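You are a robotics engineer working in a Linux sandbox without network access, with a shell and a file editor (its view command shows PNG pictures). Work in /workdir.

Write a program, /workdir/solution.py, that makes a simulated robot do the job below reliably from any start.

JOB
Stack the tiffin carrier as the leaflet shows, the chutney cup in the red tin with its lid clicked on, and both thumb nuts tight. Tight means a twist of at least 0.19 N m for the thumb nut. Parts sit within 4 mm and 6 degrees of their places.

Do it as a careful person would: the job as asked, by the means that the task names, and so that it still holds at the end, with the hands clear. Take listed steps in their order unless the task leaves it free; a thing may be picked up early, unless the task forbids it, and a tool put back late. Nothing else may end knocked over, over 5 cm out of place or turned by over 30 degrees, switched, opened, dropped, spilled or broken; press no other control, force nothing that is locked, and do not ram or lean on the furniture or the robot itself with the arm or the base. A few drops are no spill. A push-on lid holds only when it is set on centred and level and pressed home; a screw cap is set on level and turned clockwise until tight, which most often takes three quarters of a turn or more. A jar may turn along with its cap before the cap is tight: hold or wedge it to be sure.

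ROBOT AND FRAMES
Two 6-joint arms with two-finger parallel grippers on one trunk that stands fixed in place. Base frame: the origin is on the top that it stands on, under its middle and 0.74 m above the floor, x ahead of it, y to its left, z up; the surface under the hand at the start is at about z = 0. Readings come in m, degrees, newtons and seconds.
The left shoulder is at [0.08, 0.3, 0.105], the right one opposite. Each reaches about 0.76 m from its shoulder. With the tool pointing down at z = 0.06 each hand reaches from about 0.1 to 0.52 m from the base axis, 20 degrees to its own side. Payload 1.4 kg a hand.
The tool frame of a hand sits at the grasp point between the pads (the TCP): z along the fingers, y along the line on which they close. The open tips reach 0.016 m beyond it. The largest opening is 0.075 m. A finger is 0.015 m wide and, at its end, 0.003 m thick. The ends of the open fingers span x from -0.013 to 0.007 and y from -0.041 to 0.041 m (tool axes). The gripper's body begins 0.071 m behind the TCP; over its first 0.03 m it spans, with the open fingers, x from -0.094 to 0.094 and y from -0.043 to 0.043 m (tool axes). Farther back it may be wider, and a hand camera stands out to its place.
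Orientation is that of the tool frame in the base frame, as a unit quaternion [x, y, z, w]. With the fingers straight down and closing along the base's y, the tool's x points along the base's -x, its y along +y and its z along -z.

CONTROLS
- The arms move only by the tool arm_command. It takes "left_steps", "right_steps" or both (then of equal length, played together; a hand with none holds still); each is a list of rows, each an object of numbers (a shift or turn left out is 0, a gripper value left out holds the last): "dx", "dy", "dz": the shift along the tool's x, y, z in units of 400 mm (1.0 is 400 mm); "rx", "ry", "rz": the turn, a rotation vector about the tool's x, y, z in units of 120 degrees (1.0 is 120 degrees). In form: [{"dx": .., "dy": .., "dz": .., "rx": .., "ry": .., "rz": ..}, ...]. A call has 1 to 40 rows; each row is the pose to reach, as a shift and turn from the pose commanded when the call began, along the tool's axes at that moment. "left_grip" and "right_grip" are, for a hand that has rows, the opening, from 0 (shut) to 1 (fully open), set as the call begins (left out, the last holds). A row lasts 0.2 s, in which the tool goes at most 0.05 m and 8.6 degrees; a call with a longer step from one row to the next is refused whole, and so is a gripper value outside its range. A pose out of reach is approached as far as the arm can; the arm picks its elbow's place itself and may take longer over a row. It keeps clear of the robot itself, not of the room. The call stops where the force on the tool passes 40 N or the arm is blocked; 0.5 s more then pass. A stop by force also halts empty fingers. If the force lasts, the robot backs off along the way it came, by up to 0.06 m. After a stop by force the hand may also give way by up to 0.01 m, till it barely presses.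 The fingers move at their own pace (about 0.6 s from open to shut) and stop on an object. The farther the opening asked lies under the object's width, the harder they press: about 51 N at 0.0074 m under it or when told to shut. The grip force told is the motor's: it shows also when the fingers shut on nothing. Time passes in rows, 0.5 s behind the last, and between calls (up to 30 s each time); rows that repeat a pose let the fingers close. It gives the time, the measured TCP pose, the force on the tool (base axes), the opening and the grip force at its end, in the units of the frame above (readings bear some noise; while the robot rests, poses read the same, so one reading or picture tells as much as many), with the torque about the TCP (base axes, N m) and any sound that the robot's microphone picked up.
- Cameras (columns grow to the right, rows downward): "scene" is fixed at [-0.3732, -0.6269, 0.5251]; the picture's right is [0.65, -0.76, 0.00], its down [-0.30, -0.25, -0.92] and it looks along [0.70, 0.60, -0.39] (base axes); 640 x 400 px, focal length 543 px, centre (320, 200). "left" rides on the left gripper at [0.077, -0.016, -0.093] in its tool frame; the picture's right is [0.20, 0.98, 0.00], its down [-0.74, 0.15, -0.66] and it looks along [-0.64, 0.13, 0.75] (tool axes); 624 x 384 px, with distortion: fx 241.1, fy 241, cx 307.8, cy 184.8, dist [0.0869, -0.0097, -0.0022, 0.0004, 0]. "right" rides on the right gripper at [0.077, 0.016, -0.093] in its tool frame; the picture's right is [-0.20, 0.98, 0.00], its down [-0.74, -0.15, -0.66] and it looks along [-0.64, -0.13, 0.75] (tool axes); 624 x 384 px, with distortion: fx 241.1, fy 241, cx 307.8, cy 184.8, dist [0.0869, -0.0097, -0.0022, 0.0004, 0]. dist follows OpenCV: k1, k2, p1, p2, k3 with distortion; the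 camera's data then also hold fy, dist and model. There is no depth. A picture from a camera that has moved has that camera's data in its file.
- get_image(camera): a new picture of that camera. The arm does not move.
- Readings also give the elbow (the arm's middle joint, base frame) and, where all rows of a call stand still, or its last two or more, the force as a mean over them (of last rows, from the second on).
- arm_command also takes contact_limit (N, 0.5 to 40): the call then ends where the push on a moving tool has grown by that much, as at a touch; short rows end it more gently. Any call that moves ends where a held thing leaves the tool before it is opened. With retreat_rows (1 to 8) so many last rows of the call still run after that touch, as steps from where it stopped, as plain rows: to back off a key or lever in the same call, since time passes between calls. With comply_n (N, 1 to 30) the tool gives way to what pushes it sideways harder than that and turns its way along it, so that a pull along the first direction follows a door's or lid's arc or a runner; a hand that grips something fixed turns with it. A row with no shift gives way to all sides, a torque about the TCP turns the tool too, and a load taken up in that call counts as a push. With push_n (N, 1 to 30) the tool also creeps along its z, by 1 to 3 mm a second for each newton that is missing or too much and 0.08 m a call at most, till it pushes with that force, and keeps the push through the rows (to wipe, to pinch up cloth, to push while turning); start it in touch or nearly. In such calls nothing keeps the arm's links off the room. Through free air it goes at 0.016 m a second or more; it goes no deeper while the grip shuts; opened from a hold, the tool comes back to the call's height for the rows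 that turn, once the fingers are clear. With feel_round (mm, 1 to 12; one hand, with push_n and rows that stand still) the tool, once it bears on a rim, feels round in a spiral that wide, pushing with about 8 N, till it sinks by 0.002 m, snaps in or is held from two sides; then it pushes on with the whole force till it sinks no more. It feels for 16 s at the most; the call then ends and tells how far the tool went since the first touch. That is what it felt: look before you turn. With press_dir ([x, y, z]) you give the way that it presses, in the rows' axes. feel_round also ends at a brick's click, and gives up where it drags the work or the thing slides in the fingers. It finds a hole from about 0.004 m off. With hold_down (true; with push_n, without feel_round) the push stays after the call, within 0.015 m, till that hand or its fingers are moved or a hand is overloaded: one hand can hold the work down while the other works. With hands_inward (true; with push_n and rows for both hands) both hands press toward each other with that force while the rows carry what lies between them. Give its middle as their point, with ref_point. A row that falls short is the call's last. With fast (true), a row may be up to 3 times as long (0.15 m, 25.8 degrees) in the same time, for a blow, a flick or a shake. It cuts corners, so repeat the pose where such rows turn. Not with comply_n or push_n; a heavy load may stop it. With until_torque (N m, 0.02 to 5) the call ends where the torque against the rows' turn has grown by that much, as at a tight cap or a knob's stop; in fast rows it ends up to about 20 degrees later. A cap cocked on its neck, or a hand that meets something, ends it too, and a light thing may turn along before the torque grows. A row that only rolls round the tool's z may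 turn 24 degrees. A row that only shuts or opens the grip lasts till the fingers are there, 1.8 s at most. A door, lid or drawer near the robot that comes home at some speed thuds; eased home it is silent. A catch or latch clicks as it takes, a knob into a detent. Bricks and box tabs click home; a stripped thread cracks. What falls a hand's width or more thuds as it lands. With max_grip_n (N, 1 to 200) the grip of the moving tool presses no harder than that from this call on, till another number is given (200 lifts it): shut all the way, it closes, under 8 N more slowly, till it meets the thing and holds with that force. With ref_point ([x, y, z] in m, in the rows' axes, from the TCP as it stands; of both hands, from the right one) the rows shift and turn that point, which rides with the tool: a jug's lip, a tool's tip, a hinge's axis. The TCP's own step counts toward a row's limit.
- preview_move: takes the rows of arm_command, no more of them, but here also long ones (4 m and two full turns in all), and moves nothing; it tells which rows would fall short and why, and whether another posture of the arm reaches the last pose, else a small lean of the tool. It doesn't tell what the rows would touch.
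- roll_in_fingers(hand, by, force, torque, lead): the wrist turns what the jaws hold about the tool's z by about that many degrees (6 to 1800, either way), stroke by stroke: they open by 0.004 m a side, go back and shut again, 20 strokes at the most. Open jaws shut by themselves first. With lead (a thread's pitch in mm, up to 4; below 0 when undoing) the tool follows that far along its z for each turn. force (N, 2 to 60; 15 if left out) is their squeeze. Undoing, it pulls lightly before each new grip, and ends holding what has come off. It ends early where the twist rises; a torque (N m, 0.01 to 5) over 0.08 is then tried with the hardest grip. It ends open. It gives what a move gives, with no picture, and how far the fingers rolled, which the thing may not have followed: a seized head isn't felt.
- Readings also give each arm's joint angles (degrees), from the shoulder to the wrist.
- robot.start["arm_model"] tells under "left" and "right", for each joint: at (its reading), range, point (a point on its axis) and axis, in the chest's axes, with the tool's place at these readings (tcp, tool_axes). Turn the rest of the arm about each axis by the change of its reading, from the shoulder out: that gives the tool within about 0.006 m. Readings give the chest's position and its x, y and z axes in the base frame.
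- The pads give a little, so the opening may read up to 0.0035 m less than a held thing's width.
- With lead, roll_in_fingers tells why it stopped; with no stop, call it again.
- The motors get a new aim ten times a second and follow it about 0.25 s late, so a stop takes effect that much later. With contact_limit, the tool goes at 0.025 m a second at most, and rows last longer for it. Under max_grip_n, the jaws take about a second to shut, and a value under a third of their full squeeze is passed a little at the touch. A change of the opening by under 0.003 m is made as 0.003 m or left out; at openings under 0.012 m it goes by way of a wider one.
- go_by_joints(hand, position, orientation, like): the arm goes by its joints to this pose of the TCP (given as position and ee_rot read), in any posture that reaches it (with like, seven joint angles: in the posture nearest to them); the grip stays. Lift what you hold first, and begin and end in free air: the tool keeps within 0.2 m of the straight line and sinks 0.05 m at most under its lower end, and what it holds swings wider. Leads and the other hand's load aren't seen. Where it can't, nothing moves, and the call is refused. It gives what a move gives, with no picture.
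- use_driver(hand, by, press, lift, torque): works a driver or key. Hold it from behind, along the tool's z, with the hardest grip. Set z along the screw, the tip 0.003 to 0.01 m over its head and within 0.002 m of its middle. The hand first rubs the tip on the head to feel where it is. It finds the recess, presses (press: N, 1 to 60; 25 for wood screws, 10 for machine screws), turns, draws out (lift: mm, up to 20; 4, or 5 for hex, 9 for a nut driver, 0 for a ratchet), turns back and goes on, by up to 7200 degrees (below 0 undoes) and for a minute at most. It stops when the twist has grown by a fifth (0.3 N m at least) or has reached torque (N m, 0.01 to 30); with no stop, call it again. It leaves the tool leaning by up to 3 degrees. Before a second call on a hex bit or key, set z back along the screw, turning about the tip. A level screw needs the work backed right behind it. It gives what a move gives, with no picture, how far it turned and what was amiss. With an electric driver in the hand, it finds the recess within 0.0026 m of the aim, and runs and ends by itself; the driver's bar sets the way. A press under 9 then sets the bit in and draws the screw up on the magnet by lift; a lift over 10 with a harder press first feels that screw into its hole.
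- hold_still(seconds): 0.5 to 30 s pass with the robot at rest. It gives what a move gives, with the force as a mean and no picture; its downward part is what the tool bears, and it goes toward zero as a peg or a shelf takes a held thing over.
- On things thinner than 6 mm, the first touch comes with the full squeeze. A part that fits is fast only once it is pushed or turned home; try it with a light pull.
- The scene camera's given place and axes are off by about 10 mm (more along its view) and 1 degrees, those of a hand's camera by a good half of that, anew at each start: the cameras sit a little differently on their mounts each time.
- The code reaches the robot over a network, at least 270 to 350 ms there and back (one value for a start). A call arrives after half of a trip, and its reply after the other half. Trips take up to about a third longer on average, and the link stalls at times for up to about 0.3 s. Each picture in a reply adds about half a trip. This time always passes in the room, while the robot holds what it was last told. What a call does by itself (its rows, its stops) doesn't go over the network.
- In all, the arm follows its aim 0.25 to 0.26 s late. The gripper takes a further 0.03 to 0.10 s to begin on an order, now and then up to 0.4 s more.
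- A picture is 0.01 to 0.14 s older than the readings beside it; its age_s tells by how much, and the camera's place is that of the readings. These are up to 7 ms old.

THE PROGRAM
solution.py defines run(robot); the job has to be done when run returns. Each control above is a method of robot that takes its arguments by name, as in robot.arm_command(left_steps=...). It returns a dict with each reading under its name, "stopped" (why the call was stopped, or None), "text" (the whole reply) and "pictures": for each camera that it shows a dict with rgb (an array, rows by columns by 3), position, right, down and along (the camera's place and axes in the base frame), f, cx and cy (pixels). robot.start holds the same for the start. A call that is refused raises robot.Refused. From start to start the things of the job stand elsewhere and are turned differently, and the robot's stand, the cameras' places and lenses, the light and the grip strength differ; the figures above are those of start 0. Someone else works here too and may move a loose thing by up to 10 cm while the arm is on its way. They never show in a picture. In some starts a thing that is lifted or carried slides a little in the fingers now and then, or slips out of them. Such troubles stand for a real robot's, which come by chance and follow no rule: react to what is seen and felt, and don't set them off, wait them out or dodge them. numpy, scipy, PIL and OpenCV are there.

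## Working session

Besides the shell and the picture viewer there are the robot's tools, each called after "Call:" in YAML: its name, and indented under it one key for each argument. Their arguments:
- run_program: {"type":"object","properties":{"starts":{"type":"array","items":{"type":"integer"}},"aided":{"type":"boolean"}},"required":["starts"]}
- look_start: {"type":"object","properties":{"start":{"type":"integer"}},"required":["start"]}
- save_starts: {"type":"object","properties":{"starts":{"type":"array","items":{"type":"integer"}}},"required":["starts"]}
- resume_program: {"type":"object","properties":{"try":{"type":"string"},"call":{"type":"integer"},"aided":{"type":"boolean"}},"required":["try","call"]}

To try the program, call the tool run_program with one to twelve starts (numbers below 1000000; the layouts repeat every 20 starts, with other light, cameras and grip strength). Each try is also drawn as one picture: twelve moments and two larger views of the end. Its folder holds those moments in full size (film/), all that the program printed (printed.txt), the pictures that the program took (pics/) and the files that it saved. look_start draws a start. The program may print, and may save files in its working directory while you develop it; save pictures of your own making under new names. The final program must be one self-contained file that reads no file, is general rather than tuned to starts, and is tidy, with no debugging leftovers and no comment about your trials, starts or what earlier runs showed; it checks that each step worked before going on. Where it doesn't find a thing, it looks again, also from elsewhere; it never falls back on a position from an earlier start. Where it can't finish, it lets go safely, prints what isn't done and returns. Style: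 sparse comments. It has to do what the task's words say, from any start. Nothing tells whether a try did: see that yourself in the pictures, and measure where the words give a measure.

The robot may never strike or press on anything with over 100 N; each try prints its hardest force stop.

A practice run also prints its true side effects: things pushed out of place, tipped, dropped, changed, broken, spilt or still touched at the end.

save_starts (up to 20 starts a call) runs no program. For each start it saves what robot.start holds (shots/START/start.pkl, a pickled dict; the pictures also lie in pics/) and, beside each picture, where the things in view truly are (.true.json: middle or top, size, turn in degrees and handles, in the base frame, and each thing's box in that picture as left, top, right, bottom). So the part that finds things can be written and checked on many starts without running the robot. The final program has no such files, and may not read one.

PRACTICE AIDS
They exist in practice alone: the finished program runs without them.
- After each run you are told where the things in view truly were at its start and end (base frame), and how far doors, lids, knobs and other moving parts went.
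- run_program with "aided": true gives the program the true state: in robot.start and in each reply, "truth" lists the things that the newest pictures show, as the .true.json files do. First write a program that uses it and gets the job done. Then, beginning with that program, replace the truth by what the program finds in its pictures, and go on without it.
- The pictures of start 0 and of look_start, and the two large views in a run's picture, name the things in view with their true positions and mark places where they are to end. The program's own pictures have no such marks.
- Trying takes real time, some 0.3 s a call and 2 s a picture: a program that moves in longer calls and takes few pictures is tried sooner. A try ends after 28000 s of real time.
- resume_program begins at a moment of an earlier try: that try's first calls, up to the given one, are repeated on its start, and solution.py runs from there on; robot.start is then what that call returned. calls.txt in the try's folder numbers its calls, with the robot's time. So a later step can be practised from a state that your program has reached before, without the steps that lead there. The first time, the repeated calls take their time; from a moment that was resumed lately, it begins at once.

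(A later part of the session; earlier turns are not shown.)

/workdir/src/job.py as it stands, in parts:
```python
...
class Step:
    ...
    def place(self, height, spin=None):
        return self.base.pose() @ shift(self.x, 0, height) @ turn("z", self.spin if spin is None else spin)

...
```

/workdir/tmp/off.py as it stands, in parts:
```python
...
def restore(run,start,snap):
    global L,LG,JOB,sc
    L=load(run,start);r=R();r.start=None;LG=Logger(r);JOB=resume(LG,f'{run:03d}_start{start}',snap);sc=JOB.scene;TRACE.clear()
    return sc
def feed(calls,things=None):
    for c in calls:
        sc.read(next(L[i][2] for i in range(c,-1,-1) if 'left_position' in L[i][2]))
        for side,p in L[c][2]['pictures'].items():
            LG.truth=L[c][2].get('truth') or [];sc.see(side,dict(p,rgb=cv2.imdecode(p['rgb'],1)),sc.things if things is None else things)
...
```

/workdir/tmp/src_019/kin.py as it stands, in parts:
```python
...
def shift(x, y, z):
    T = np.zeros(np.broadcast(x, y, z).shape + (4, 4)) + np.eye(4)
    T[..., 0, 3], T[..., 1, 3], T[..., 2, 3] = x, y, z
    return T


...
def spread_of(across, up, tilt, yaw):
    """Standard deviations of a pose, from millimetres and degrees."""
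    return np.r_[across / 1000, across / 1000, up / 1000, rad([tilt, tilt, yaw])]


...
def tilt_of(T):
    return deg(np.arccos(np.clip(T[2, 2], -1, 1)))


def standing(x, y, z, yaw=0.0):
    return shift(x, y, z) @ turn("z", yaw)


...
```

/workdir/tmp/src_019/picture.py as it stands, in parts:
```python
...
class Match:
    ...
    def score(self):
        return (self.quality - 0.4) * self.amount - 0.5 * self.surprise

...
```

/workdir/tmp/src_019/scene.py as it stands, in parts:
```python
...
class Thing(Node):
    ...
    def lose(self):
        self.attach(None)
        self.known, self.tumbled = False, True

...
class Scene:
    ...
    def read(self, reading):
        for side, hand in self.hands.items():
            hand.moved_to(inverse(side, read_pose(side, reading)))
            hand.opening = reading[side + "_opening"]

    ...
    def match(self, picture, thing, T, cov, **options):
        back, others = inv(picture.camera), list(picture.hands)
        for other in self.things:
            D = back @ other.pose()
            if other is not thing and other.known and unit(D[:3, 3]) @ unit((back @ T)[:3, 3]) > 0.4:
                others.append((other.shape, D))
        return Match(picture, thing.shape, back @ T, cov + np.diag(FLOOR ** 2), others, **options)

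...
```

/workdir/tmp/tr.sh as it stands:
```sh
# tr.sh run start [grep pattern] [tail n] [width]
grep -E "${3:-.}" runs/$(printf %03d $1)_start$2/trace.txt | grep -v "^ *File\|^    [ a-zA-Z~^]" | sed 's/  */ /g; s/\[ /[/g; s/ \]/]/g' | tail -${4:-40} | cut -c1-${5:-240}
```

```bash
cd /workdir; cat src/arm.py; cat src/plan.py
```

```text
# ---------------------------------------------------------------- moving an arm

LAG = np.array([0.35, 0.35, 0.33, 0.6, 0.58, 0.63])  # degrees by which friction holds each joint back
LAG_BY_LOAD, SAG_BY_LOAD = np.array([[0, 0.125, 0.1, 0.45, 1.0, 0], [0, 0.025, 0, 0.15, 0.5, 0]])
STIFFNESS = np.array([80.0, 80.0, 80.0, 10.0, 10.0, 10.0])
LEAD = np.array([0.0, 0.0, 0.0, 0.8, 0.8, 0.8])  # rows by which the wrist trails the arm
LEVERS = rad([0.45, 0.45, 0.35, 0.27, 0.25, 0.25])
MARGIN, BERTH = 0.025, 0.02  # room kept round a travelling arm, and more of it between the arms
WIDEST, EMPTY = 0.075, 0.0009
REST = np.array([40.0, -25, 85, 82, 0, 0])
MIRROR = {"left": np.ones(6), "right": np.array([-1, 1, 1, 1, -1, -1])}
FINGERTIP = np.array([0.006, 0.0, 0.016])

# millimetres in the tool frame: z, x of each ball, y beyond the pad, radius
FINGER_BALLS = ((11, (3, -4), 1.5, 3), (0, (3, -5, -13), 2, 3.5), (-15, (2, -7, -16, -25), 3, 4.5),
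                (-28, (0, -12, -24, -36), 6, 6.5), (-42, (-2, -17, -32, -47), 10, 9), (-57, (-4, -23, -42, -61), 13, 11))
LINK_BALLS = [np.array(balls) for balls in (
    [(0, 0, z, 0.048) for z in np.linspace(0, UPPER_ARM, 6)],
    [(FOREARM[0], 0, z, 0.045) for z in np.linspace(0.02, FOREARM[2], 6)],
    [(0, 0, 0.04, 0.045), (0, 0, WRIST, 0.045), (-0.045, 0, 0.04, 0.03), (-0.06, 0, WRIST, 0.036)])]


class Setback(Exception):
    """A step went wrong, but may be tried again."""


class Stopped(Setback):
    """A call ended early, at a touch or a twist."""


class Blocked(Setback):
    """There is no room for a move."""


def hand_balls(side, opening):
    balls = [(x, s * (y + 500 * opening), z, r) for s in (-1, 1) for z, xs, y, r in FINGER_BALLS for x in xs]
    balls += [(x, y, -83, 23) for x in (-75, -44, -13) for y in (-26, 0, 26)]
    balls += [(-44, 0, -115, 38), (-44, 0, -150, 38), (80, -16 * SIGN[side], -98, 28), (45, 0, -112, 20), (15, 0, -120, 20)]
    return np.array(balls) / 1000


def placed(balls, T):
    """Balls (x, y, z, radius) as they lie at each of the poses T."""
    centres = apply(T, balls[:, :3])
    return np.concatenate([centres, np.broadcast_to(balls[:, 3:], centres.shape[:-1] + (1,))], -1)


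def apart(balls, others):
    between = spatial.distance.cdist(balls[..., :3].reshape(-1, 3), others[:, :3]) - others[:, 3]
    return between.min(1).reshape(balls.shape[:-1]) - balls[..., 3]


def drawn_off(T, by):
    """A tool pose moved back and up, but not along the line on which the fingers close."""
    return shift(*unit(UP - T[2, 1] * T[:3, 1] - abs(T[2, 1]) * T[:3, 2]) * by) @ T


def span(a, b):
    return norm((a - b) * LEVERS, axis=-1)


def line(a, b, step):
    return np.linspace(a, b, int(span(a, b) / step) + 2)[1:]


class Arm:
    def __init__(self, robot, scene, side):
        self.robot, self.scene, self.side, self.hand = robot, scene, side, scene.hands[side]
        self.aim, self.reading = read_pose(side, robot.start), robot.start
        self.bias, self.other, self.heard, self.perch = np.zeros(6), None, "", 0.0
        self.rest = REST * MIRROR[side]

    @property
    def q(self):
        return self.hand.linkage.q

    def pose(self):
        return self.hand.tool.pose()

    def held(self):
        return next((thing for thing in self.scene.things if thing.parent is self.hand.tool), None)

    def balls(self, q, opening=None, loaded=True):
        """The arm at each of the joint readings q as balls: first its links, then the hand and its load."""
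        chain = [self.hand.linkage.base @ link for link in links(self.side, q + self.hand.linkage.bend(q))]
        tool = hand_balls(self.side, self.hand.opening if opening is None else opening)
        if loaded and self.held():
            tool = np.r_[tool, placed(self.held().balls, self.held().local)]
        return np.concatenate([placed(b, T) for b, T in zip(LINK_BALLS + [tool], chain[:3] + chain[4:])], -2)

    def room(self, balls, skip=(), other_at=None):
        """For each ball, the way to the nearest obstacle."""
        tool = balls[:, sum(map(len, LINK_BALLS)):]
        room = self.scene.room(balls, skip)
        trunk = np.concatenate([balls[:, :4], np.broadcast_to((*arm_root(self.side)[:2], 0.035, 0.055), balls[:, :1].shape)], 1)
        own = norm(tool[:, :, None, :3] - trunk[:, None, :, :3], axis=3) - trunk[:, None, :, 3]
        bulk = tool[..., 3] + 0.028 * (tool[..., 3] > 0.015)
        room[:, -tool.shape[1]:] = np.minimum(room[:, -tool.shape[1]:], own.min(2) - bulk)
        return np.minimum(room, apart(balls, self.other.balls(self.other.q if other_at is None else other_at)) - BERTH)

    def route(self, goal, opening):
        """Joint readings to pass through on a free way to the goal."""
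        start = self.q

        def room(q):
            return self.room(self.balls(q, opening)).min(1)

        def passable(a, b):
            q = line(a, b, 0.008)
            need = np.minimum(ends[0] + 0.15 * span(q, start), ends[1] + 0.15 * span(q, goal)) - 0.002
            return (room(q) >= np.minimum(need, MARGIN)).all()

        ends = room(np.array([start, goal]))
        if passable(start, goal):
            return [goal]
        for scatter in (0.6, 1.0, 1.6, 2.2):
            between = start + RANDOM.uniform(-0.2, 1.2, (400, 1)).clip(0, 1) * (goal - start)
            noise = RANDOM.normal(size=(400, 6)) * scatter * (16, 16, 12, 4, 8, 12) - (0, 10 * scatter, 0, 0, 0, 0)
            noise[:, 3] -= noise[:, 1] + noise[:, 2]
            vias = np.clip(between + noise, JOINT_LOW + 4, JOINT_HIGH - 4)
            vias = vias[joint_margin(vias) > 3]
            nodes = np.r_[[start, goal], vias[room(vias) > MARGIN][:80]]
            costs, passed = span(nodes[:, None], nodes) + 0.03, set()
            for _ in range(250):
                before, way = sparse.csgraph.dijkstra(costs, indices=1, return_predecessors=True)[1], [0]
                if before[0] < 0:
                    break
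                while way[-1] != 1:
                    way.append(before[way[-1]])
                for a, b in zip(way, way[1:]):
                    if (a, b) not in passed and not passable(nodes[a], nodes[b]):
                        costs[a, b] = costs[b, a] = 0
                        break
                    passed.add((a, b))
                else:
                    return list(nodes[way[1:]])
        raise Blocked("no free way for the %s arm" % self.side)

    def take(self, reading):
        self.reading, self.heard = reading, self.heard + reading.get("heard", "")
        self.scene.read(reading)

    def find_aim(self):
        """After a stop the commanded pose is unknown, so command the one where the tool is."""
        self.aim, self.bias = read_pose(self.side, self.reading), np.zeros(6)
        with suppress(self.robot.Refused):
            self.take(self.robot.go_by_joints(
                hand=self.side, position=self.reading[self.side + "_position"],
                orientation=self.reading[self.side + "_ee_rot"], like=self.reading[self.side + "_joint angles"]))

    def give(self, q, force, point):
        """The joints' give under a force (base axes) on a point of the tool."""
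        force = forward(self.side, q)[:3, :3].T @ force
        return deg(joint_rates(self.side, q).T @ np.r_[force, np.cross(point, force)] / STIFFNESS)

    def aims(self, path):
        """The poses to command for a row of joint readings: beyond them by what friction and the load will take."""
        held, slack, aims = self.held(), np.zeros(6), []
        steps = np.diff(np.r_[[self.q], path, path[-1:]], axis=0)
        for q, load, step, ahead in zip(path, burden(self.side, path), steps, steps[1:]):
            slack = np.where(np.abs(step) > 0.01, np.sign(step), slack)
            sag = SAG_BY_LOAD * load + (self.give(q, -held.weight * UP, held.local[:3, 3]) if held else 0)
            lag = slack * (LAG + LAG_BY_LOAD * np.abs(load)) + ahead * LEAD
            aims.append(np.clip(q + lag + self.bias - sag, JOINT_LOW - 1, JOINT_HIGH + 1))
        return forward(self.side, np.array(aims))

    def play(self, path, opening=None):
        send({self: self.aims(path)}, opening)
        debug("play", self, path[-1], np.zeros(6))

    def travel(self, goal, opening=None):
        corners = np.array([self.q] + self.route(goal, max(self.hand.opening, opening or 0)))
        along = np.r_[0, np.cumsum(span(corners[1:], corners[:-1]))]
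        t = np.linspace(0, 1, int(along[-1] / 0.026) + 4)[1:]
        t, self.bias = (t - 0.12 * np.sin(2 * np.pi * t)) * along[-1], np.zeros(6)
        self.play(np.array([np.interp(np.r_[t, t[-1]], along, joint) for joint in corners.T]).T, opening)
        self.perch = self.hand.pose_at(goal)[2, 3]

    def joints_for(self, T):
        """Joint readings for tool poses; at the ends of the joints' ranges the tool leans a little."""
        q = self.hand.joints_for(T[..., None, :, :] @ turn("y", np.array(sorted(range(-7, 8), key=abs), float)))
        able = joint_margin(q) > 0
        if not able.any(-1).all():
            raise Setback("out of the %s arm's reach" % self.side)
        return np.take_along_axis(q, able.argmax(-1)[..., None, None], -2)[..., 0, :]

    def slide(self, T, speed, rest=2, opening=None):
        """Go straight to T; joints that would hardly move are left where they are."""
        start = self.pose()
        far, angle = gap(start, T)
        path = self.joints_for(np.array([blend(start, T, t) for t in np.linspace(0, 1, int(max(far, angle / 300) / speed / 0.2) + 2)[1:]]))
        path = np.where(np.abs(path - self.q).max(0) < 0.06, self.q, path)
        self.play(np.r_[path, np.repeat(path[-1:], rest, 0)], opening)

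    def rise(self):
        """Go up to the height from which the hand came down; slanting fingers first draw off what is between them."""
        if self.pose()[2, 3] < self.perch - 0.004 and abs(self.pose()[2, 1]) > 0.2 and not self.held():
            self.slide(drawn_off(self.pose(), 0.028), 0.04, 0)
        if self.pose()[2, 3] < self.perch - 0.004:
            self.slide(raised(self.pose(), self.perch - self.pose()[2, 3]), 0.06)

    def settle(self, T):
        """Come to T exactly: back off, then return slowly the way that a descent from there goes."""
        goal = self.joints_for(T)
        down = goal - self.hand.joints_for(raised(T, 0.004))
        way = np.where(np.abs(down) > 0.05, np.sign(down), (1, 1, 1, -1, -1, 1))
        back = goal - np.nan_to_num(down) - way * (0.4, 0.4, 0.4, 0.8, 0.8, 0.8)
        self.play(np.r_[line(self.q, back, 0.012), [back] * 2, np.linspace(back, goal, 8)[1:], [goal] * 3])
        self.trim(goal, 0.7)

    def trim(self, goal, most):
        self.bias = np.clip(self.bias + np.clip(0.7 * (goal - self.q), -most, most), -1, 1)

    def nudge(self, T, tolerance):
        """Take up what is left of the way to T."""
        for _ in range(2):
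            if gap(self.pose(), T)[0] > tolerance:
                goal = self.joints_for(T)
                self.play(np.array([np.where(np.abs(goal - self.q) < 0.08, self.q, goal)] * 3))
                self.trim(goal, 0.3)

    def press(self, force):
        """Push down with the fingertips, aiming beyond them by what the joints will give."""
        ramp = np.r_[np.linspace(0, 1, 6)[1:], 1, 1, 0.5, 0, 0]
        with suppress(Stopped):
            send({self: forward(self.side, self.q - np.outer(ramp, self.give(self.q, force * UP, FINGERTIP)))})

    def grip(self, opening, force=200):
        send({self: [self.aim]}, opening, force)
        return self.hand.opening

    def look(self, things):
        return self.scene.see(self.side, self.robot.get_image(camera=self.side)["pictures"][self.side], things)


def send(aims, opening=None, force=200, **options):
    """Command a row of tool poses for one arm or for both, in as many calls as it takes."""
    arms = list(aims)
    rows, scale = [[arm.aim for arm in arms]], np.repeat([0.4, rad(120)], 3)
    for poses in zip(*aims.values()):
        moves = list(zip(rows[-1], poses))
        n = int(np.max([np.divide(gap(*move), (0.048, 8.3)) for move in moves])) + 1
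        rows += [[blend(*move, (i + 1) / n) for move in moves] for i in range(n)]
    del rows[0]
    if opening is not None:
        options.update({arm.side + "_grip": float(np.clip(opening / WIDEST, 0, 1)) for arm in arms}, max_grip_n=force)
    while rows:
        steps = np.array([[untwist(inv(arm.aim) @ T) / scale for arm, T in zip(arms, row)] for row in rows[:40]])
        count = int(np.cumprod(np.abs(steps).max((1, 2)) < 0.98).sum())
        for i, arm in enumerate(arms):
            options[arm.side + "_steps"] = [dict(zip(("dx", "dy", "dz", "rx", "ry", "rz"), step)) for step in steps[:count, i].tolist()]
        reading = arms[0].robot.arm_command(**options)
        for arm, aim in zip(arms, rows[count - 1]):
            arm.aim = aim
            arm.take(reading)
        del rows[:count]
        check(arms, reading)


def check(arms, reading):
    """Raise what went wrong in a call."""
    stopped, missed = reading["stopped"] or "", False
    if stopped or "out of reach" in reading["text"]:
        debug("short", stopped[:90] or reading["text"][reading["text"].index("out of reach"):][:200])
        for arm in arms:
            far, angle = gap(arm.aim, read_pose(arm.side, reading))
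            missed |= far > 0.025 or angle > 8
            arm.find_aim()
    for arm in (arms[0], arms[0].other):
        if arm.held() and ("left the tool" in stopped and arm in arms or arm.hand.opening < EMPTY):
            arm.held().lose()
            raise Setback("it slipped out of the fingers")
    if stopped:
        raise Stopped(stopped)
    if missed:
        raise Setback("a hand couldn't follow its way")


# ---------------------------------------------------------------- planning

LEANS = np.arange(-60, 61, 5.0)
HOVER = 0.1


class Hold:
    """The ways to hold a thing: tool poses in its frame, by turn about its axis and by style."""

    def __init__(self, styles, awkward, turns, width, play, force):
        self.poses = turn("z", np.arange(turns)[:, None] * 360 / turns) @ styles
        self.awkward, self.width, self.gape, self.force = awkward, width, min(width + 2 * play, WIDEST), force
        self.loose = max(width + 0.007, 0.013)


def by_wall():
    styles = [shift(0, s * TIN_RADIUS, TIN_HEIGHT - 0.006) @ leaning(LEANS) @ shift(0.004, 0, -0.002) for s in (-1, 1)]
    return Hold(np.concatenate(styles), np.tile(LEANS, 2), 48, 0.002, 0.011, 200)


def by_sides(radius, lowest, middle, play, force):
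    """Across a cylinder: from above with the fingertips no lower than lowest, or round its middle if it has tipped."""
    drop = np.maximum(*(x * np.sin(rad(LEANS)) + z * np.cos(rad(LEANS)) for x, z in ((0.0055, 0.0025), (-0.008, -0.0025))))
    styles, awkward = [shift(0.0001 * LEANS, 0, lowest + drop) @ leaning(LEANS) @ shift(-0.001, 0, -0.0135)], [LEANS]
    for depth, unease in ((0.009, 70), (0.013, 85)):
        styles.append(shift(0, 0, middle) @ leaning(np.arange(75, 286, 15.0)) @ shift(0, 0, -depth))
        awkward.append(np.full(len(styles[-1]), unease))
    return Hold(np.concatenate(styles), np.concatenate(awkward), 48, 2 * radius, play, force)


def by_bar():
    lean, tilt = (a.ravel() for a in np.meshgrid(LEANS, np.arange(-100, 101, 5.0)))
    styles = shift(0, 0, 0.034) @ turn("x", tilt) @ leaning(lean) @ shift(0.002, 0, np.where(np.abs(tilt) > 60, -0.012, -0.004))
    return Hold(styles, np.hypot(lean, np.minimum(np.abs(tilt), 75)), 2, 0.0134, 0.009, 200)


def strain(arm, poses, rise, opening, skip=()):
    """How poorly the arm stands at each pose and can rise from it; infinite where it can't."""
    shape, poses = poses.shape[:-2], poses.reshape(-1, 4, 4)
    q = arm.hand.joints_for(poses)
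    margin = np.minimum(joint_margin(q), joint_margin(arm.hand.joints_for(raised(poses, rise))))
    cost, able = np.full(len(poses), np.inf), margin > 3
    if able.any():
        room = arm.room(arm.balls(q[able], opening, False), skip, arm.other.rest)
        tight = ((0.012 - room).clip(0) ** 2).sum(1) / 0.012 ** 2
        cost[able] = np.where(room.min(1) > 0, tight + ((13 - margin[able]).clip(0) / 6) ** 2, np.inf)
    return cost.reshape(shape)


def sight(targets, eyes, seen):
    """What cameras at eyes tell about the shift and turn of a thing whose points they see."""
    rays = targets - eyes[:, None]
    length = norm(rays, axis=2, keepdims=True)
    across = (np.eye(3) - rays[..., None] * rays[..., None, :] / length[..., None] ** 2) * (seen[..., None] / length ** 2)[..., None]
    swing = np.cross(UP, targets - targets.mean(0))
    J = np.concatenate([np.broadcast_to(np.eye(3), (len(targets), 3, 3)), swing[..., None] / norm(swing, axis=1).mean()], 2)
    return (J.swapaxes(1, 2) @ across @ J).sum(1)


def in_view(arm, tools, targets, blinds):
    cameras = tools @ arm.hand.camera.local
    seen = arm.hand.lens.shows(apply(inv(cameras), targets), 45)
    own = apply(inv(tools), targets).reshape(-1, 3)
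    seen &= ~hand_shape(arm.side, arm.hand.opening).hides(own, arm.hand.camera.local[:3, 3], 0.011).reshape(seen.shape)
    for shape, T in blinds:
        for k, target in enumerate(apply(inv(T), targets)):
            seen[:, k] &= ~shape.hides(apply(inv(T), cameras[:, :3, 3]), target, 0.001)
    return cameras[:, :3, 3], seen


def vantage(arm, targets, blinds, known, avoid=None, steep=-1.0):
    """Joint readings from which the arm's camera adds most to what is known of the targets."""
    n, centre = 12000, targets.mean(0)
    heading = deg(np.arctan2(*(centre - arm_root(arm.side))[1::-1]))
    tools = turn("z", heading + RANDOM.uniform(-90, 90, n)) @ leaning(RANDOM.uniform(0, 100, n)) @ turn("z", RANDOM.uniform(-180, 180, n))
    rays = np.c_[RANDOM.uniform(-0.7, 0.7, n), RANDOM.uniform(-0.5, 0.2, n), np.ones(n)]
    points = apply(arm.hand.camera.local, rays / norm(rays, axis=1, keepdims=True) * RANDOM.uniform(0.15, 0.34, (n, 1)))
    tools[:, :3, 3] = centre - np.einsum("nij,nj->ni", tools[:, :3, :3], points)
    q, tools = np.r_[[arm.q], arm.hand.joints_for(tools)], np.r_[[arm.pose()], tools]
    able = joint_margin(q) > 4
    q, (eyes, seen) = q[able], in_view(arm, tools[able], targets, blinds)
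    doubt = np.sqrt(np.diagonal(inv(sight(targets, eyes, seen) + known + 2 * np.eye(4)), 0, 1, 2) @ (1, 1, 0.3, 1))
    shallow = (steep - (eyes - centre)[:, 2] / norm(eyes - centre, axis=1)).clip(0)
    cost = doubt * (3 - 2 * seen.mean(1)) * (1 + 0.25 * span(q, arm.q)) * (1 + 10 * shallow)
    for batch in np.array_split(np.argsort(cost), len(cost) // 100 + 1):
        balls = arm.balls(q[batch])
        room = arm.room(balls) if avoid is None else np.minimum(arm.room(balls), apart(balls, avoid) - BERTH)
        free = batch[room.min(1) > MARGIN + 0.005]
        if len(free):
            debug("vantage", arm, q[free[0]], doubt[free[0]], seen[free[0]], eyes[free[0]] - centre)
            return q[free[0]]
    raise Blocked("no place from which the %s hand could look" % arm.side)
```

```bash
cd /workdir; cat src/things.py | sed -n 1,142p; cat src/track.py
```

```text
# ---------------------------------------------------------------- the parts

ROD, ROD_RADIUS, ROD_TOP = 0.066, 0.003, 0.213
EARS = (shift(-ROD, 0, 0), shift(ROD, 0, 0))
TRAY = 0.004
TIN_RADIUS, TIN_HEIGHT, TIN_PITCH, TIN_FLOOR, TIN_EYE = 0.0539, 0.048, 0.042, 0.0095, 0.0344
CUP_RADIUS, CUP_HEIGHT = 0.022, 0.024
CAP_RADIUS, CAP_HEIGHT = 0.0252, 0.010
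NUT_RADIUS, NUT_HEIGHT, NUT_START, NUT_SEAT, THREAD_PITCH = 0.0127, 0.0143, 0.209, 0.2025, 0.001

# hue from, hue to, least and greatest saturation
COLOURS = {"green": (68, 175, 0.15, 1), "blue": (190, 275, 0.15, 1), "yellow": (28, 68, 0.4, 1),
           "red": (-30, 20, 0.35, 1), "orange": (14, 48, 0.5, 1), "brass": (26, 64, 0.42, 1), "steel": (-180, 360, 0, 0.33)}


def tin_shape(colour):
    shape = Shape()
    shape.tube(0.0545, 0.0527, 0.0065, TIN_HEIGHT)
    shape.tube(0.0527, 0, 0.0065, TIN_FLOOR, flank=0)
    shape.tube(0.0495, 0, 0, 0.0065, flank=0)
    shape.ring(0.0527, TIN_HEIGHT)
    shape.ring(0.055, TIN_HEIGHT)
    shape.ring(0.0526, 0.0464, weight=0.3)
    shape.ring(0.0544, 0.0065, weight=0.4)
    shape.ring(0.0495, 0, weight=0.3)
    shape.ring(0.0526, TIN_FLOOR, weight=0.2)
    for ear in EARS:
        shape.tube(0.0083, 0.0047, TIN_EYE, 0.0403, ear)
        for radius, z in ((0.0083, 0.0403), (0.0047, 0.0403), (0.0083, TIN_EYE), (0.0055, TIN_EYE)):
            shape.ring(radius, z, ear)
    if colour == "red":
        shape.tube(0.0273, 0.0231, 0.001, 0.0146, flank=0)
        shape.ring(0.0273, 0.0146, weight=0.6)
        shape.ring(0.0231, 0.0146, weight=0.6)
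    shape.colour, shape.spots = colour, circles((TIN_RADIUS, TIN_HEIGHT), (0.0545, 0.038), (0.0545, 0.028))
    shape.tinted = True
    return shape


def frame_shape():
    shape = Shape()
    shape.tube(0.0575, 0.055, 0, 0.0083)
    shape.ring(0.0572, 0.0083)
    shape.ring(0.0572, 0, weight=0.5)
    for ear, s in zip(EARS, (-1, 1)):
        shape.tube(0.0029, 0, 0.004, ROD_TOP, ear)
        shape.ring(0.0024, ROD_TOP, ear)
        shape.path([(s * x, y, 0.004) for x, y in ((0.059, -0.0114), (0.0777, -0.0114), (0.0777, 0.0114), (0.059, 0.0114))])
    shape.colour, shape.spots = "steel", circles((0.02, 0.004), (0.04, 0.004))
    return shape


def lid_shape():
    shape = Shape()
    shape.tube(0.0553, 0, 0.005, 0.0086, flank=0)
    shape.ring(0.0553, 0.0086)
    shape.tube(0.0105, 0, 0.0086, 0.0234)
    shape.ring(0.0105, 0.0234)
    shape.ring(0.0105, 0.0086)
    for ear in EARS:
        shape.tube(0.0084, 0.0042, 0.006, 0.0251, ear, 0.5)
        shape.ring(0.0084, 0.0251, ear)
        shape.ring(0.0042, 0.0251, ear)
        shape.ring(0.0084, 0.006, ear, 0.3)
    shape.colour, shape.spots = "steel", circles((0.025, 0.009), (0.045, 0.009))
    return shape


def handle_shape():
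    shape = Shape()
    shape.block((-0.078, -0.0108, 0), (0.078, 0.0108, 0.004))
    shape.path([(0.078 * a, 0.0108 * b, 0.004) for a, b in ((1, 1), (1, -1), (-1, -1), (-1, 1), (1, 1))])
    grip = shift(0, 0, 0.034) @ turn("y", 90)
    shape.tube(0.0067, 0, -0.0188, 0.0188, grip)
    for ear, s in zip(EARS, (-1, 1)):
        shape.ring(0.004, 0.004, ear)
        shape.ring(0.0067, s * 0.0188, grip)
        shape.tube(0.002, 0, 0.004, 0.03, shift(s * 0.0265, 0, 0))
    shape.colour = "steel"
    shape.spots = np.array([(x, y, 0.004) for x in np.linspace(-0.055, 0.055, 12) for y in (-0.005, 0.005)])
    shape.low_spots = shape.spots * (1, 0.0108 / 0.005, 0.5)
    return shape


def cup_shape():
    shape = Shape()
    shape.tube(0.0218, 0.021, 0, CUP_HEIGHT)
    shape.ring(0.0218, CUP_HEIGHT)
    shape.tube(0.021, 0, 0, 0.001, flank=0)
    shape.ring(0.0217, 0, weight=0.4)
    shape.ring(0.0208, 0.001, weight=0.3)
    shape.colour, shape.spots = "steel", circles((0.006, CUP_HEIGHT), (0.015, CUP_HEIGHT))
    shape.low_spots = circles((CUP_RADIUS, CUP_HEIGHT / 2))
    return shape


def cap_shape():
    shape = Shape()
    shape.tube(CAP_RADIUS, 0, 0, CAP_HEIGHT)
    shape.ring(CAP_RADIUS, CAP_HEIGHT)
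    shape.ring(CAP_RADIUS, 0)
    shape.colour, shape.spots = "orange", circles((0.008, CAP_HEIGHT), (0.02, CAP_HEIGHT))
    return shape


def nut_shape():
    shape = Shape()
    shape.tube(NUT_RADIUS, 0, 0.004, NUT_HEIGHT)
    shape.ring(NUT_RADIUS, NUT_HEIGHT)
    shape.ring(NUT_RADIUS, 0.004, weight=0.6)
    shape.ring(0.003, NUT_HEIGHT)
    shape.tube(0.0073, 0, 0, 0.004, flank=0)
    shape.ring(0.0073, 0, weight=0.6)
    shape.ring(0.004, 0, weight=0.6)
    shape.colour, shape.spots = "brass", circles((0.008, NUT_HEIGHT))
    shape.low_spots = circles((NUT_RADIUS, 0.009), (0.01, 0.004))
    return shape


def hand_shape(side, opening):
    shape = Shape()
    for s in (-1, 1):
        def finger(*corners):
            return [(x / 1000, s * (y / 1000 + opening / 2), z / 1000) for x, y, z in corners]

        knuckle = [(6.5, 0, -15), (6.5, 6.2, -15), (-29, 0, -15), (-29, 6.2, -15)]
        shape.hull(finger((6.5, 0, 15), (6.5, 1.5, 15), (-7, 0, 11), (-7, 1.5, 11), *knuckle))
        shape.hull(finger((6.5, 3, -66), (6.5, 23.5, -52), (6.5, 23.5, -66), (-75, 3, -66), (-75, 23.5, -66), *knuckle))
        if s == -SIGN[side]:
            shape.path(finger((5.9, 1, 16), (6.4, 6.2, -15), (6.4, 23.2, -55.8), (6.4, 23.3, -63.4), (5.2, 3.7, -62.4)))
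            inner = (-49.7, 1.3, -39)
        else:
            shape.path(finger((5.9, 1, 16), (6.4, 6.2, -15), (5.9, 21.8, -50.6), (4.6, 23.3, -66)))
            inner = (-51.3, 2.2, -36.9)
        if opening > 0.06:
            shape.path(finger((3.3, -0.5, 13), (-6.8, -1.05, 9.9), inner))
    shape.block((-0.094, -0.05, -0.1), (0.0065, 0.05, -0.064))
    shape.tube(0.03, 0, -0.24, -0.1, shift(-0.044, 0, 0), flank=0)
    shape.hides_itself = False
    return shape


# ---------------------------------------------------------------- tracking

class Node:
    """An estimated pose; local is relative to the parent, or to the base if there is none."""

    def __init__(self, tracker, parent, local, spread):
        self.tracker, self.parent, self.local = tracker, parent, local
        self.slots = tracker.enrol(self, spread)

    def pose(self):
        return self.parent.pose() @ self.local if self.parent else self.local

    def jacobian(self):
        G = np.eye(len(self.tracker.cov))[self.slots]
        return G + adjoint(inv(self.local)) @ self.parent.jacobian() if self.parent else G

    def correct(self, step):
        self.local = self.local @ twist(step)

    def seen_from(self, other):
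        if other is None:
            return self.pose(), self.jacobian()
        C = inv(other.pose()) @ self.pose()
        return C, self.jacobian() - adjoint(inv(C)) @ other.jacobian()

    def loosen(self, spread, keep=1.0):
        cov = self.tracker.cov
        cov[self.slots] *= np.reshape(keep, (-1, 1))
        cov[:, self.slots] *= keep
        cov[self.slots, self.slots] += np.diag(spread ** 2)

    def reset(self, parent, local, spread):
        self.parent, self.local = parent, local
        self.loosen(spread, keep=0.0)

    def attach(self, parent):
        A = np.eye(len(self.tracker.cov))
        local, A[self.slots] = self.seen_from(parent)
        self.parent, self.local, self.tracker.cov = parent, local, A @ self.tracker.cov @ A.T


class Linkage(Node):
    """The true pose of a tool: read joint angles plus their errors, and the sag of the joints."""

    def __init__(self, tracker, side, q):
        self.tracker, self.side, self.q, self.first = tracker, side, q, q
        self.errors = np.array([0, -1.25, 0.8, 0.2, 0, 0, 0, 0, 0.0008, 0.1, 0.6])
        self.slots = tracker.enrol(self, np.array([0.45, 0.45, 0.45, 2.4, 1.7, 2.4, 0.0013, 0.0013, 0.0013, 0.05, 0.15]))
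        self.correct(0)

    def bend(self, q):
        return self.errors[:6] + burden(self.side, q) * self.errors[[9, 9, 9, 10, 10, 10]]

    def correct(self, step):
        self.errors = self.errors + step
        moved = forward(self.side, self.first + self.bend(self.first)) - forward(self.side, self.first)
        self.base = shift(*(self.errors[6:9] - moved[:3, 3]))
        self.move_to(self.q)

    def move_to(self, q):
        self.q, self.true, self.slopes = q, self.base @ forward(self.side, q + self.bend(q)), None

    def pose(self):
        return self.true

    def jacobian(self):
        if self.slopes is None:
            back, slopes = inv(self.true), np.zeros((6, len(self.tracker.cov)))
            for i, step in enumerate(np.eye(len(self.errors)) * 1e-5):
                self.correct(step)
                slopes[:, self.slots.start + i] = untwist(back @ self.true) / 1e-5
                self.errors = self.errors - step
            self.correct(0)
            self.slopes = slopes
        return self.slopes


class Tracker:
    """One Kalman filter over the errors of both arms and cameras and the poses of all things."""

    def __init__(self):
        self.cov, self.nodes = np.zeros((0, 0)), []

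    def enrol(self, node, spread):
        self.nodes.append(node)
        self.cov = np.diag(np.r_[np.diag(self.cov), spread ** 2])
        return slice(len(self.cov) - len(spread), len(self.cov))

    def absorb(self, G, info, pull):
        link = self.cov @ G.T
        gain = link @ np.linalg.inv(np.eye(len(G)) + info @ G @ link)
        self.cov = self.cov - gain @ info @ link.T
        self.cov = (self.cov + self.cov.T) / 2
        for node in self.nodes:
            node.correct(gain[node.slots] @ pull)

    def absorb_match(self, G, match, floor):
        """No match is trusted beyond floor, a spread about the middle of its points, and a small one less in its distance."""
        middle = np.average(match.points, 0, match.weights)
        depth = max(0.008, 9e-6 / np.average(((match.points - middle) ** 2).sum(1), 0, match.weights))
        root = np.c_[adjoint(shift(*middle)) * floor, np.r_[depth * (middle - inv(match.start)[:3, 3]), 0, 0, 0]]
        soften = inv(np.eye(6) + match.info @ root @ root.T)
        self.absorb(G, soften @ match.info, soften @ match.pull)

    def assume(self, node, other, local, spread):
        """Take in that node lies at local in the frame of other."""
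        C, G = node.seen_from(other)
        self.absorb(G, np.diag(spread ** -2), untwist(inv(C) @ local) / spread ** 2)
```

```bash
cd /workdir; sh tmp/tr.sh 19 1 'cand|setback|refound|vantage' 60 170 | tail -48
```

```text
 642 1618.6 vantage right doubt 0.42 [1 1 1 0] [-55.5 -6.4 315.4]
 645 1631.9 cand right [278. 38. 13.] tilt 94 n 51 q 0.69 con 0.39 col 0.54 s 3.1 ev 0.20
 645 1631.9 cand right [281. 18. 15.] tilt 88 n 43 q 0.72 con 0.39 col 0.65 s 5.9 ev 0.22
 645 1631.9 vantage right doubt 0.35 [1 1 1 1] [5.7 -27.5 155.4]
 647 1637.7 cand right [279. 18. 14.] tilt 89 n 42 q 0.75 con 0.41 col 0.65 s 1.9 ev -0.00
 647 1637.7 cand right [275. 37. 15.] tilt 95 n 49 q 0.69 con 0.35 col 0.64 s 0.6 ev -0.64
 647 1637.7 vantage right doubt 0.35 [1 1 1 1] [-122.8 44.5 267.3]
 650 1652.0 cand right [656. 264. 2.] tilt 2 n 21 q 0.56 con 0.40 col 0.88 s 0.1 ev 0.17
 650 1652.0 cand right [654. 264. 9.] tilt 40 n 20 q 0.62 con 0.29 col 0.58 s 2.2 ev -0.31
 650 1652.0 vantage left doubt 0.52 [1 1 0 1] [-66.4 235.2 192.1]
 654 1686.6 cand left [269. 29. 3.] tilt 3 n 51 q 0.50 con 0.30 col 0.71 s 0.6 ev -0.45
 654 1686.6 vantage left doubt 0.36 [0 1 0 1] [-51.1 107.8 194.3]
 657 1700.6 vantage right doubt 1.28 [0 0 0 0] [29.6 -135.7 270.]
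 659 1703.6 cand right [654. 266. 2.] tilt 3 n 21 q 0.55 con 0.41 col 1.00 s 0.1 ev 0.24
 659 1703.6 cand right [652. 265. 9.] tilt 40 n 20 q 0.62 con 0.37 col 0.58 s 2.2 ev 0.04
 659 1703.6 vantage right doubt 0.60 [1 1 1 1] [-232.3 -66.5 232.8]
 661 1708.1 cand right [654. 266. 2.] tilt 3 n 21 q 0.55 con 0.41 col 1.00 s 0.1 ev 0.10
 661 1708.1 cand right [652. 265. 9.] tilt 41 n 20 q 0.62 con 0.37 col 0.58 s 2.1 ev -0.80
 661 1708.1 cand right [644. 274. 2.] tilt 3 n 29 q 0.51 con 0.41 col 0.88 s 0.2 ev -1.01
 661 1708.1 vantage right doubt 1.28 [0 0 0 0] [231.7 -160.7 245.5]
 663 1712.3 cand right [644. 277. 2.] tilt 6 n 29 q 0.51 con 0.38 col 1.00 s 0.8 ev 0.11
 663 1712.3 cand right [652. 271. 8.] tilt 33 n 31 q 0.53 con 0.39 col 0.62 s 1.3 ev 0.18
 663 1712.3 vantage left doubt 0.73 [1 0 0 1] [-237.9 -98.3 104.6]
 664 1712.3 vantage right doubt 0.58 [1 0 0 1] [-97.1 -155. 264.]
 666 1721.7 cand right [640. 275. 2.] tilt 5 n 21 q 0.53 con 0.40 col 0.79 s 0.5 ev 0.17
 666 1721.7 cand right [637. 276. 10.] tilt 43 n 20 q 0.64 con 0.36 col 0.59 s 3.8 ev 0.02
 666 1721.7 vantage left doubt 0.64 [0 1 1 1] [-203.5 289.5 195.3]
 668 1724.8 vantage left doubt 0.67 [1 1 0 0] [-55.8 290.2 194.5]
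 670 1728.0 vantage left doubt 1.28 [0 0 0 0] [-356.7 290.1 194.2]
 672 1731.4 vantage right doubt 1.28 [0 0 0 0] [53.2 -335.9 262.]
 674 1734.6 cand right [646. 274. 2.] tilt 5 n 21 q 0.58 con 0.41 col 0.83 s 0.4 ev 0.25
 674 1734.6 cand right [644. 274. 9.] tilt 42 n 19 q 0.63 con 0.31 col 0.59 s 2.8 ev -0.20
 674 1734.6 vantage right doubt 0.61 [1 1 1 1] [-250.7 -71.2 250.4]
 676 1737.8 cand right [647. 274. 1.] tilt 4 n 21 q 0.57 con 0.42 col 0.83 s 0.4 ev 0.50
 676 1737.8 cand right [644. 274. 9.] tilt 43 n 19 q 0.64 con 0.32 col 0.59 s 2.8 ev -0.46
 676 1737.8 vantage right doubt 1.28 [0 0 0 0] [206. -337.8 262.7]
 678 1742.0 cand right [648. 273. 2.] tilt 4 n 21 q 0.54 con 0.40 col 0.92 s 0.4 ev 0.18
 678 1742.0 cand right [655. 268. 8.] tilt 32 n 22 q 0.54 con 0.39 col 0.62 s 2.0 ev 0.16
 678 1742.0 vantage right doubt 1.28 [0 0 0 0] [-93.6 -338.1 262.6]
 680 1745.4 cand right [648. 274. 2.] tilt 4 n 21 q 0.53 con 0.43 col 1.00 s 0.3 ev 0.31
 680 1745.4 cand right [656. 269. 8.] tilt 33 n 22 q 0.54 con 0.40 col 0.58 s 1.0 ev 0.18
 680 1745.4 vantage right doubt 0.61 [1 1 1 1] [-251.5 -72. 251.]
 682 1748.7 cand right [648. 274. 2.] tilt 4 n 21 q 0.53 con 0.43 col 1.00 s 0.3 ev 0.65
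 682 1748.7 cand right [656. 269. 8.] tilt 33 n 22 q 0.54 con 0.40 col 0.58 s 1.0 ev 0.30
 682 1748.7 cand right [645. 273. 10.] tilt 43 n 20 q 0.63 con 0.33 col 0.57 s 3.4 ev -0.11
 682 1748.7 vantage left doubt 0.60 [0 1 1 1] [61.9 281.2 123.]
 683 1748.7 vantage left doubt 1.07 [1 0 0 0] [-58.9 471.3 193.3]
 685 1761.8 vantage left doubt 0.89 [0 0 1 1] [-359.2 471.4 193.1]
```

```bash
cd /workdir; export OMP_NUM_THREADS=1; cat > tmp/t7.py <<'E'
exec(open('tmp/off.py').read())
snaps=sorted(int(f.split('_')[-1][:-4]) for f in glob.glob('runs/019_start1/snap_*'));snap=max(s for s in snaps if s<567)
restore(19,1,snap);nut=[n for n in sc.nuts if n.parent is None][0];nut.lose();calls=[572,574,580,582,586,594,596,645,647];feed(calls);P=sc.album
for p in P:sc.place(p)
mid=shift(0,0,nut.height/2);c=np.array([.271,.028,.0127]);cov=np.diag(spread_of(3,3,5,.5)**2);out=[];t0=time.time()
for p,k in zip(P,calls):print(k,p.side,(p.camera[:3,3]-c)*1000)
for rest in nut.rests:
    for yaw in range(0,360,20) if 1<tilt_of(rest)<179 else [0]:
        T=standing(c[0],c[1],.002,yaw)@rest;T[:2,3]+=c[:2]-(T@mid)[:2,3]
        M=[sc.match(p,nut,T,cov) for p in P];out.append((sum(m.score() for m in M),round(tilt_of(rest)),yaw,np.array([m.score() for m in M]),np.array([m.quality for m in M]),np.array([m.colour for m in M]),np.array([m.amount for m in M]).astype(int),T))
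print(time.time()-t0);np.set_printoptions(precision=2)
for o in sorted(out,key=lambda o:-o[0])[:7]:print(round(o[0],2),*o[1:3],np.round(o[3]),*o[4:7])
for o in out:
    if o[1] in(0,180):print(round(o[0],2),*o[1:3],np.round(o[3]),*o[4:7])
E
python tmp/t7.py
```

```text
572 left [-76.7  84.9 229.8]
574 left [  7.7 -53.2 147.1]
580 left [-61.9  85.  219.1]
582 left [-63.9 -47.  143.3]
586 left [-118.    59.9  217.1]
594 right [ -29.9 -280.1  168.6]
596 right [ 29.6  24.4 154.8]
645 right [164.4 -34.1 298.7]
647 right [ 14.9 -39.1 166. ]
10.648436307907104
69.22 90 180 [ 6.  8. 11.  7.  8.  9.  8.  4.  8.] [0.65 0.56 0.73 0.57 0.66 0.71 0.59 0.51 0.62] [0.62 1.   0.79 0.97 0.77 1.   0.92 1.   0.9 ] [29 55 36 43 33 29 46 42 43]
60.13 90 0 [ 7.  4.  9.  1.  6.  8.  7. 15.  3.] [0.7  0.47 0.71 0.43 0.62 0.72 0.6  0.75 0.49] [0.84 1.   0.83 1.   0.87 1.   0.84 0.86 0.96] [26 63 31 52 29 27 38 43 52]
25.98 90 200 [ 1.  5.  4.  3.  1.  6.  2. -1.  5.] [0.44 0.56 0.54 0.52 0.44 0.6  0.46 0.39 0.58] [0.42 0.9  0.54 0.94 0.33 1.   0.75 1.   0.87] [31 56 36 43 36 29 41 36 44]
19.49 90 20 [ 3.  3.  4. -2. -0.  6.  4.  3. -1.] [0.56 0.48 0.57 0.38 0.45 0.65 0.54 0.49 0.42] [0.74 1.   0.77 0.85 0.71 1.   0.65 1.   0.92] [27 64 32 48 33 28 37 39 52]
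17.41 36 220 [10. -2. 11.  0.  4.  1. -1.  1. -7.] [0.7  0.4  0.68 0.42 0.51 0.47 0.38 0.44 0.28] [0.62 0.96 0.67 0.96 0.54 1.   0.58 0.7  0.67] [32 64 39 53 43 23 54 44 54]
12.94 36 200 [ 8. -2.  9. -0.  2.  2. -3. -1. -3.] [0.67 0.4  0.65 0.41 0.47 0.53 0.35 0.39 0.38] [0.62 1.   0.67 0.96 0.58 1.   0.46 0.64 1.  ] [33 64 39 53 44 22 53 39 56]
10.87 36 240 [ 8. -7.  8. -5.  7.  2. -1.  0. -2.] [0.64 0.3  0.61 0.33 0.56 0.49 0.4  0.41 0.38] [0.67 0.96 0.67 0.96 0.58 1.   0.54 0.63 0.67] [33 63 40 55 41 24 50 43 54]
-2.91 0 0 [ 3. -7.  5. -4.  2.  1.  0.  2. -4.] [0.5  0.3  0.52 0.33 0.45 0.46 0.41 0.46 0.33] [0.83 0.92 0.96 0.92 0.67 1.   0.67 1.   0.88] [33 68 40 57 43 25 54 46 57]
-4.54 180 0 [ 3. -5.  4. -1.  1.  1. -1. -0. -5.] [0.5  0.34 0.51 0.39 0.44 0.46 0.38 0.41 0.33] [0.65 0.56 0.62 0.7  0.49 0.93 0.53 0.37 0.67] [35 71 42 59 45 22 57 50 59]
```

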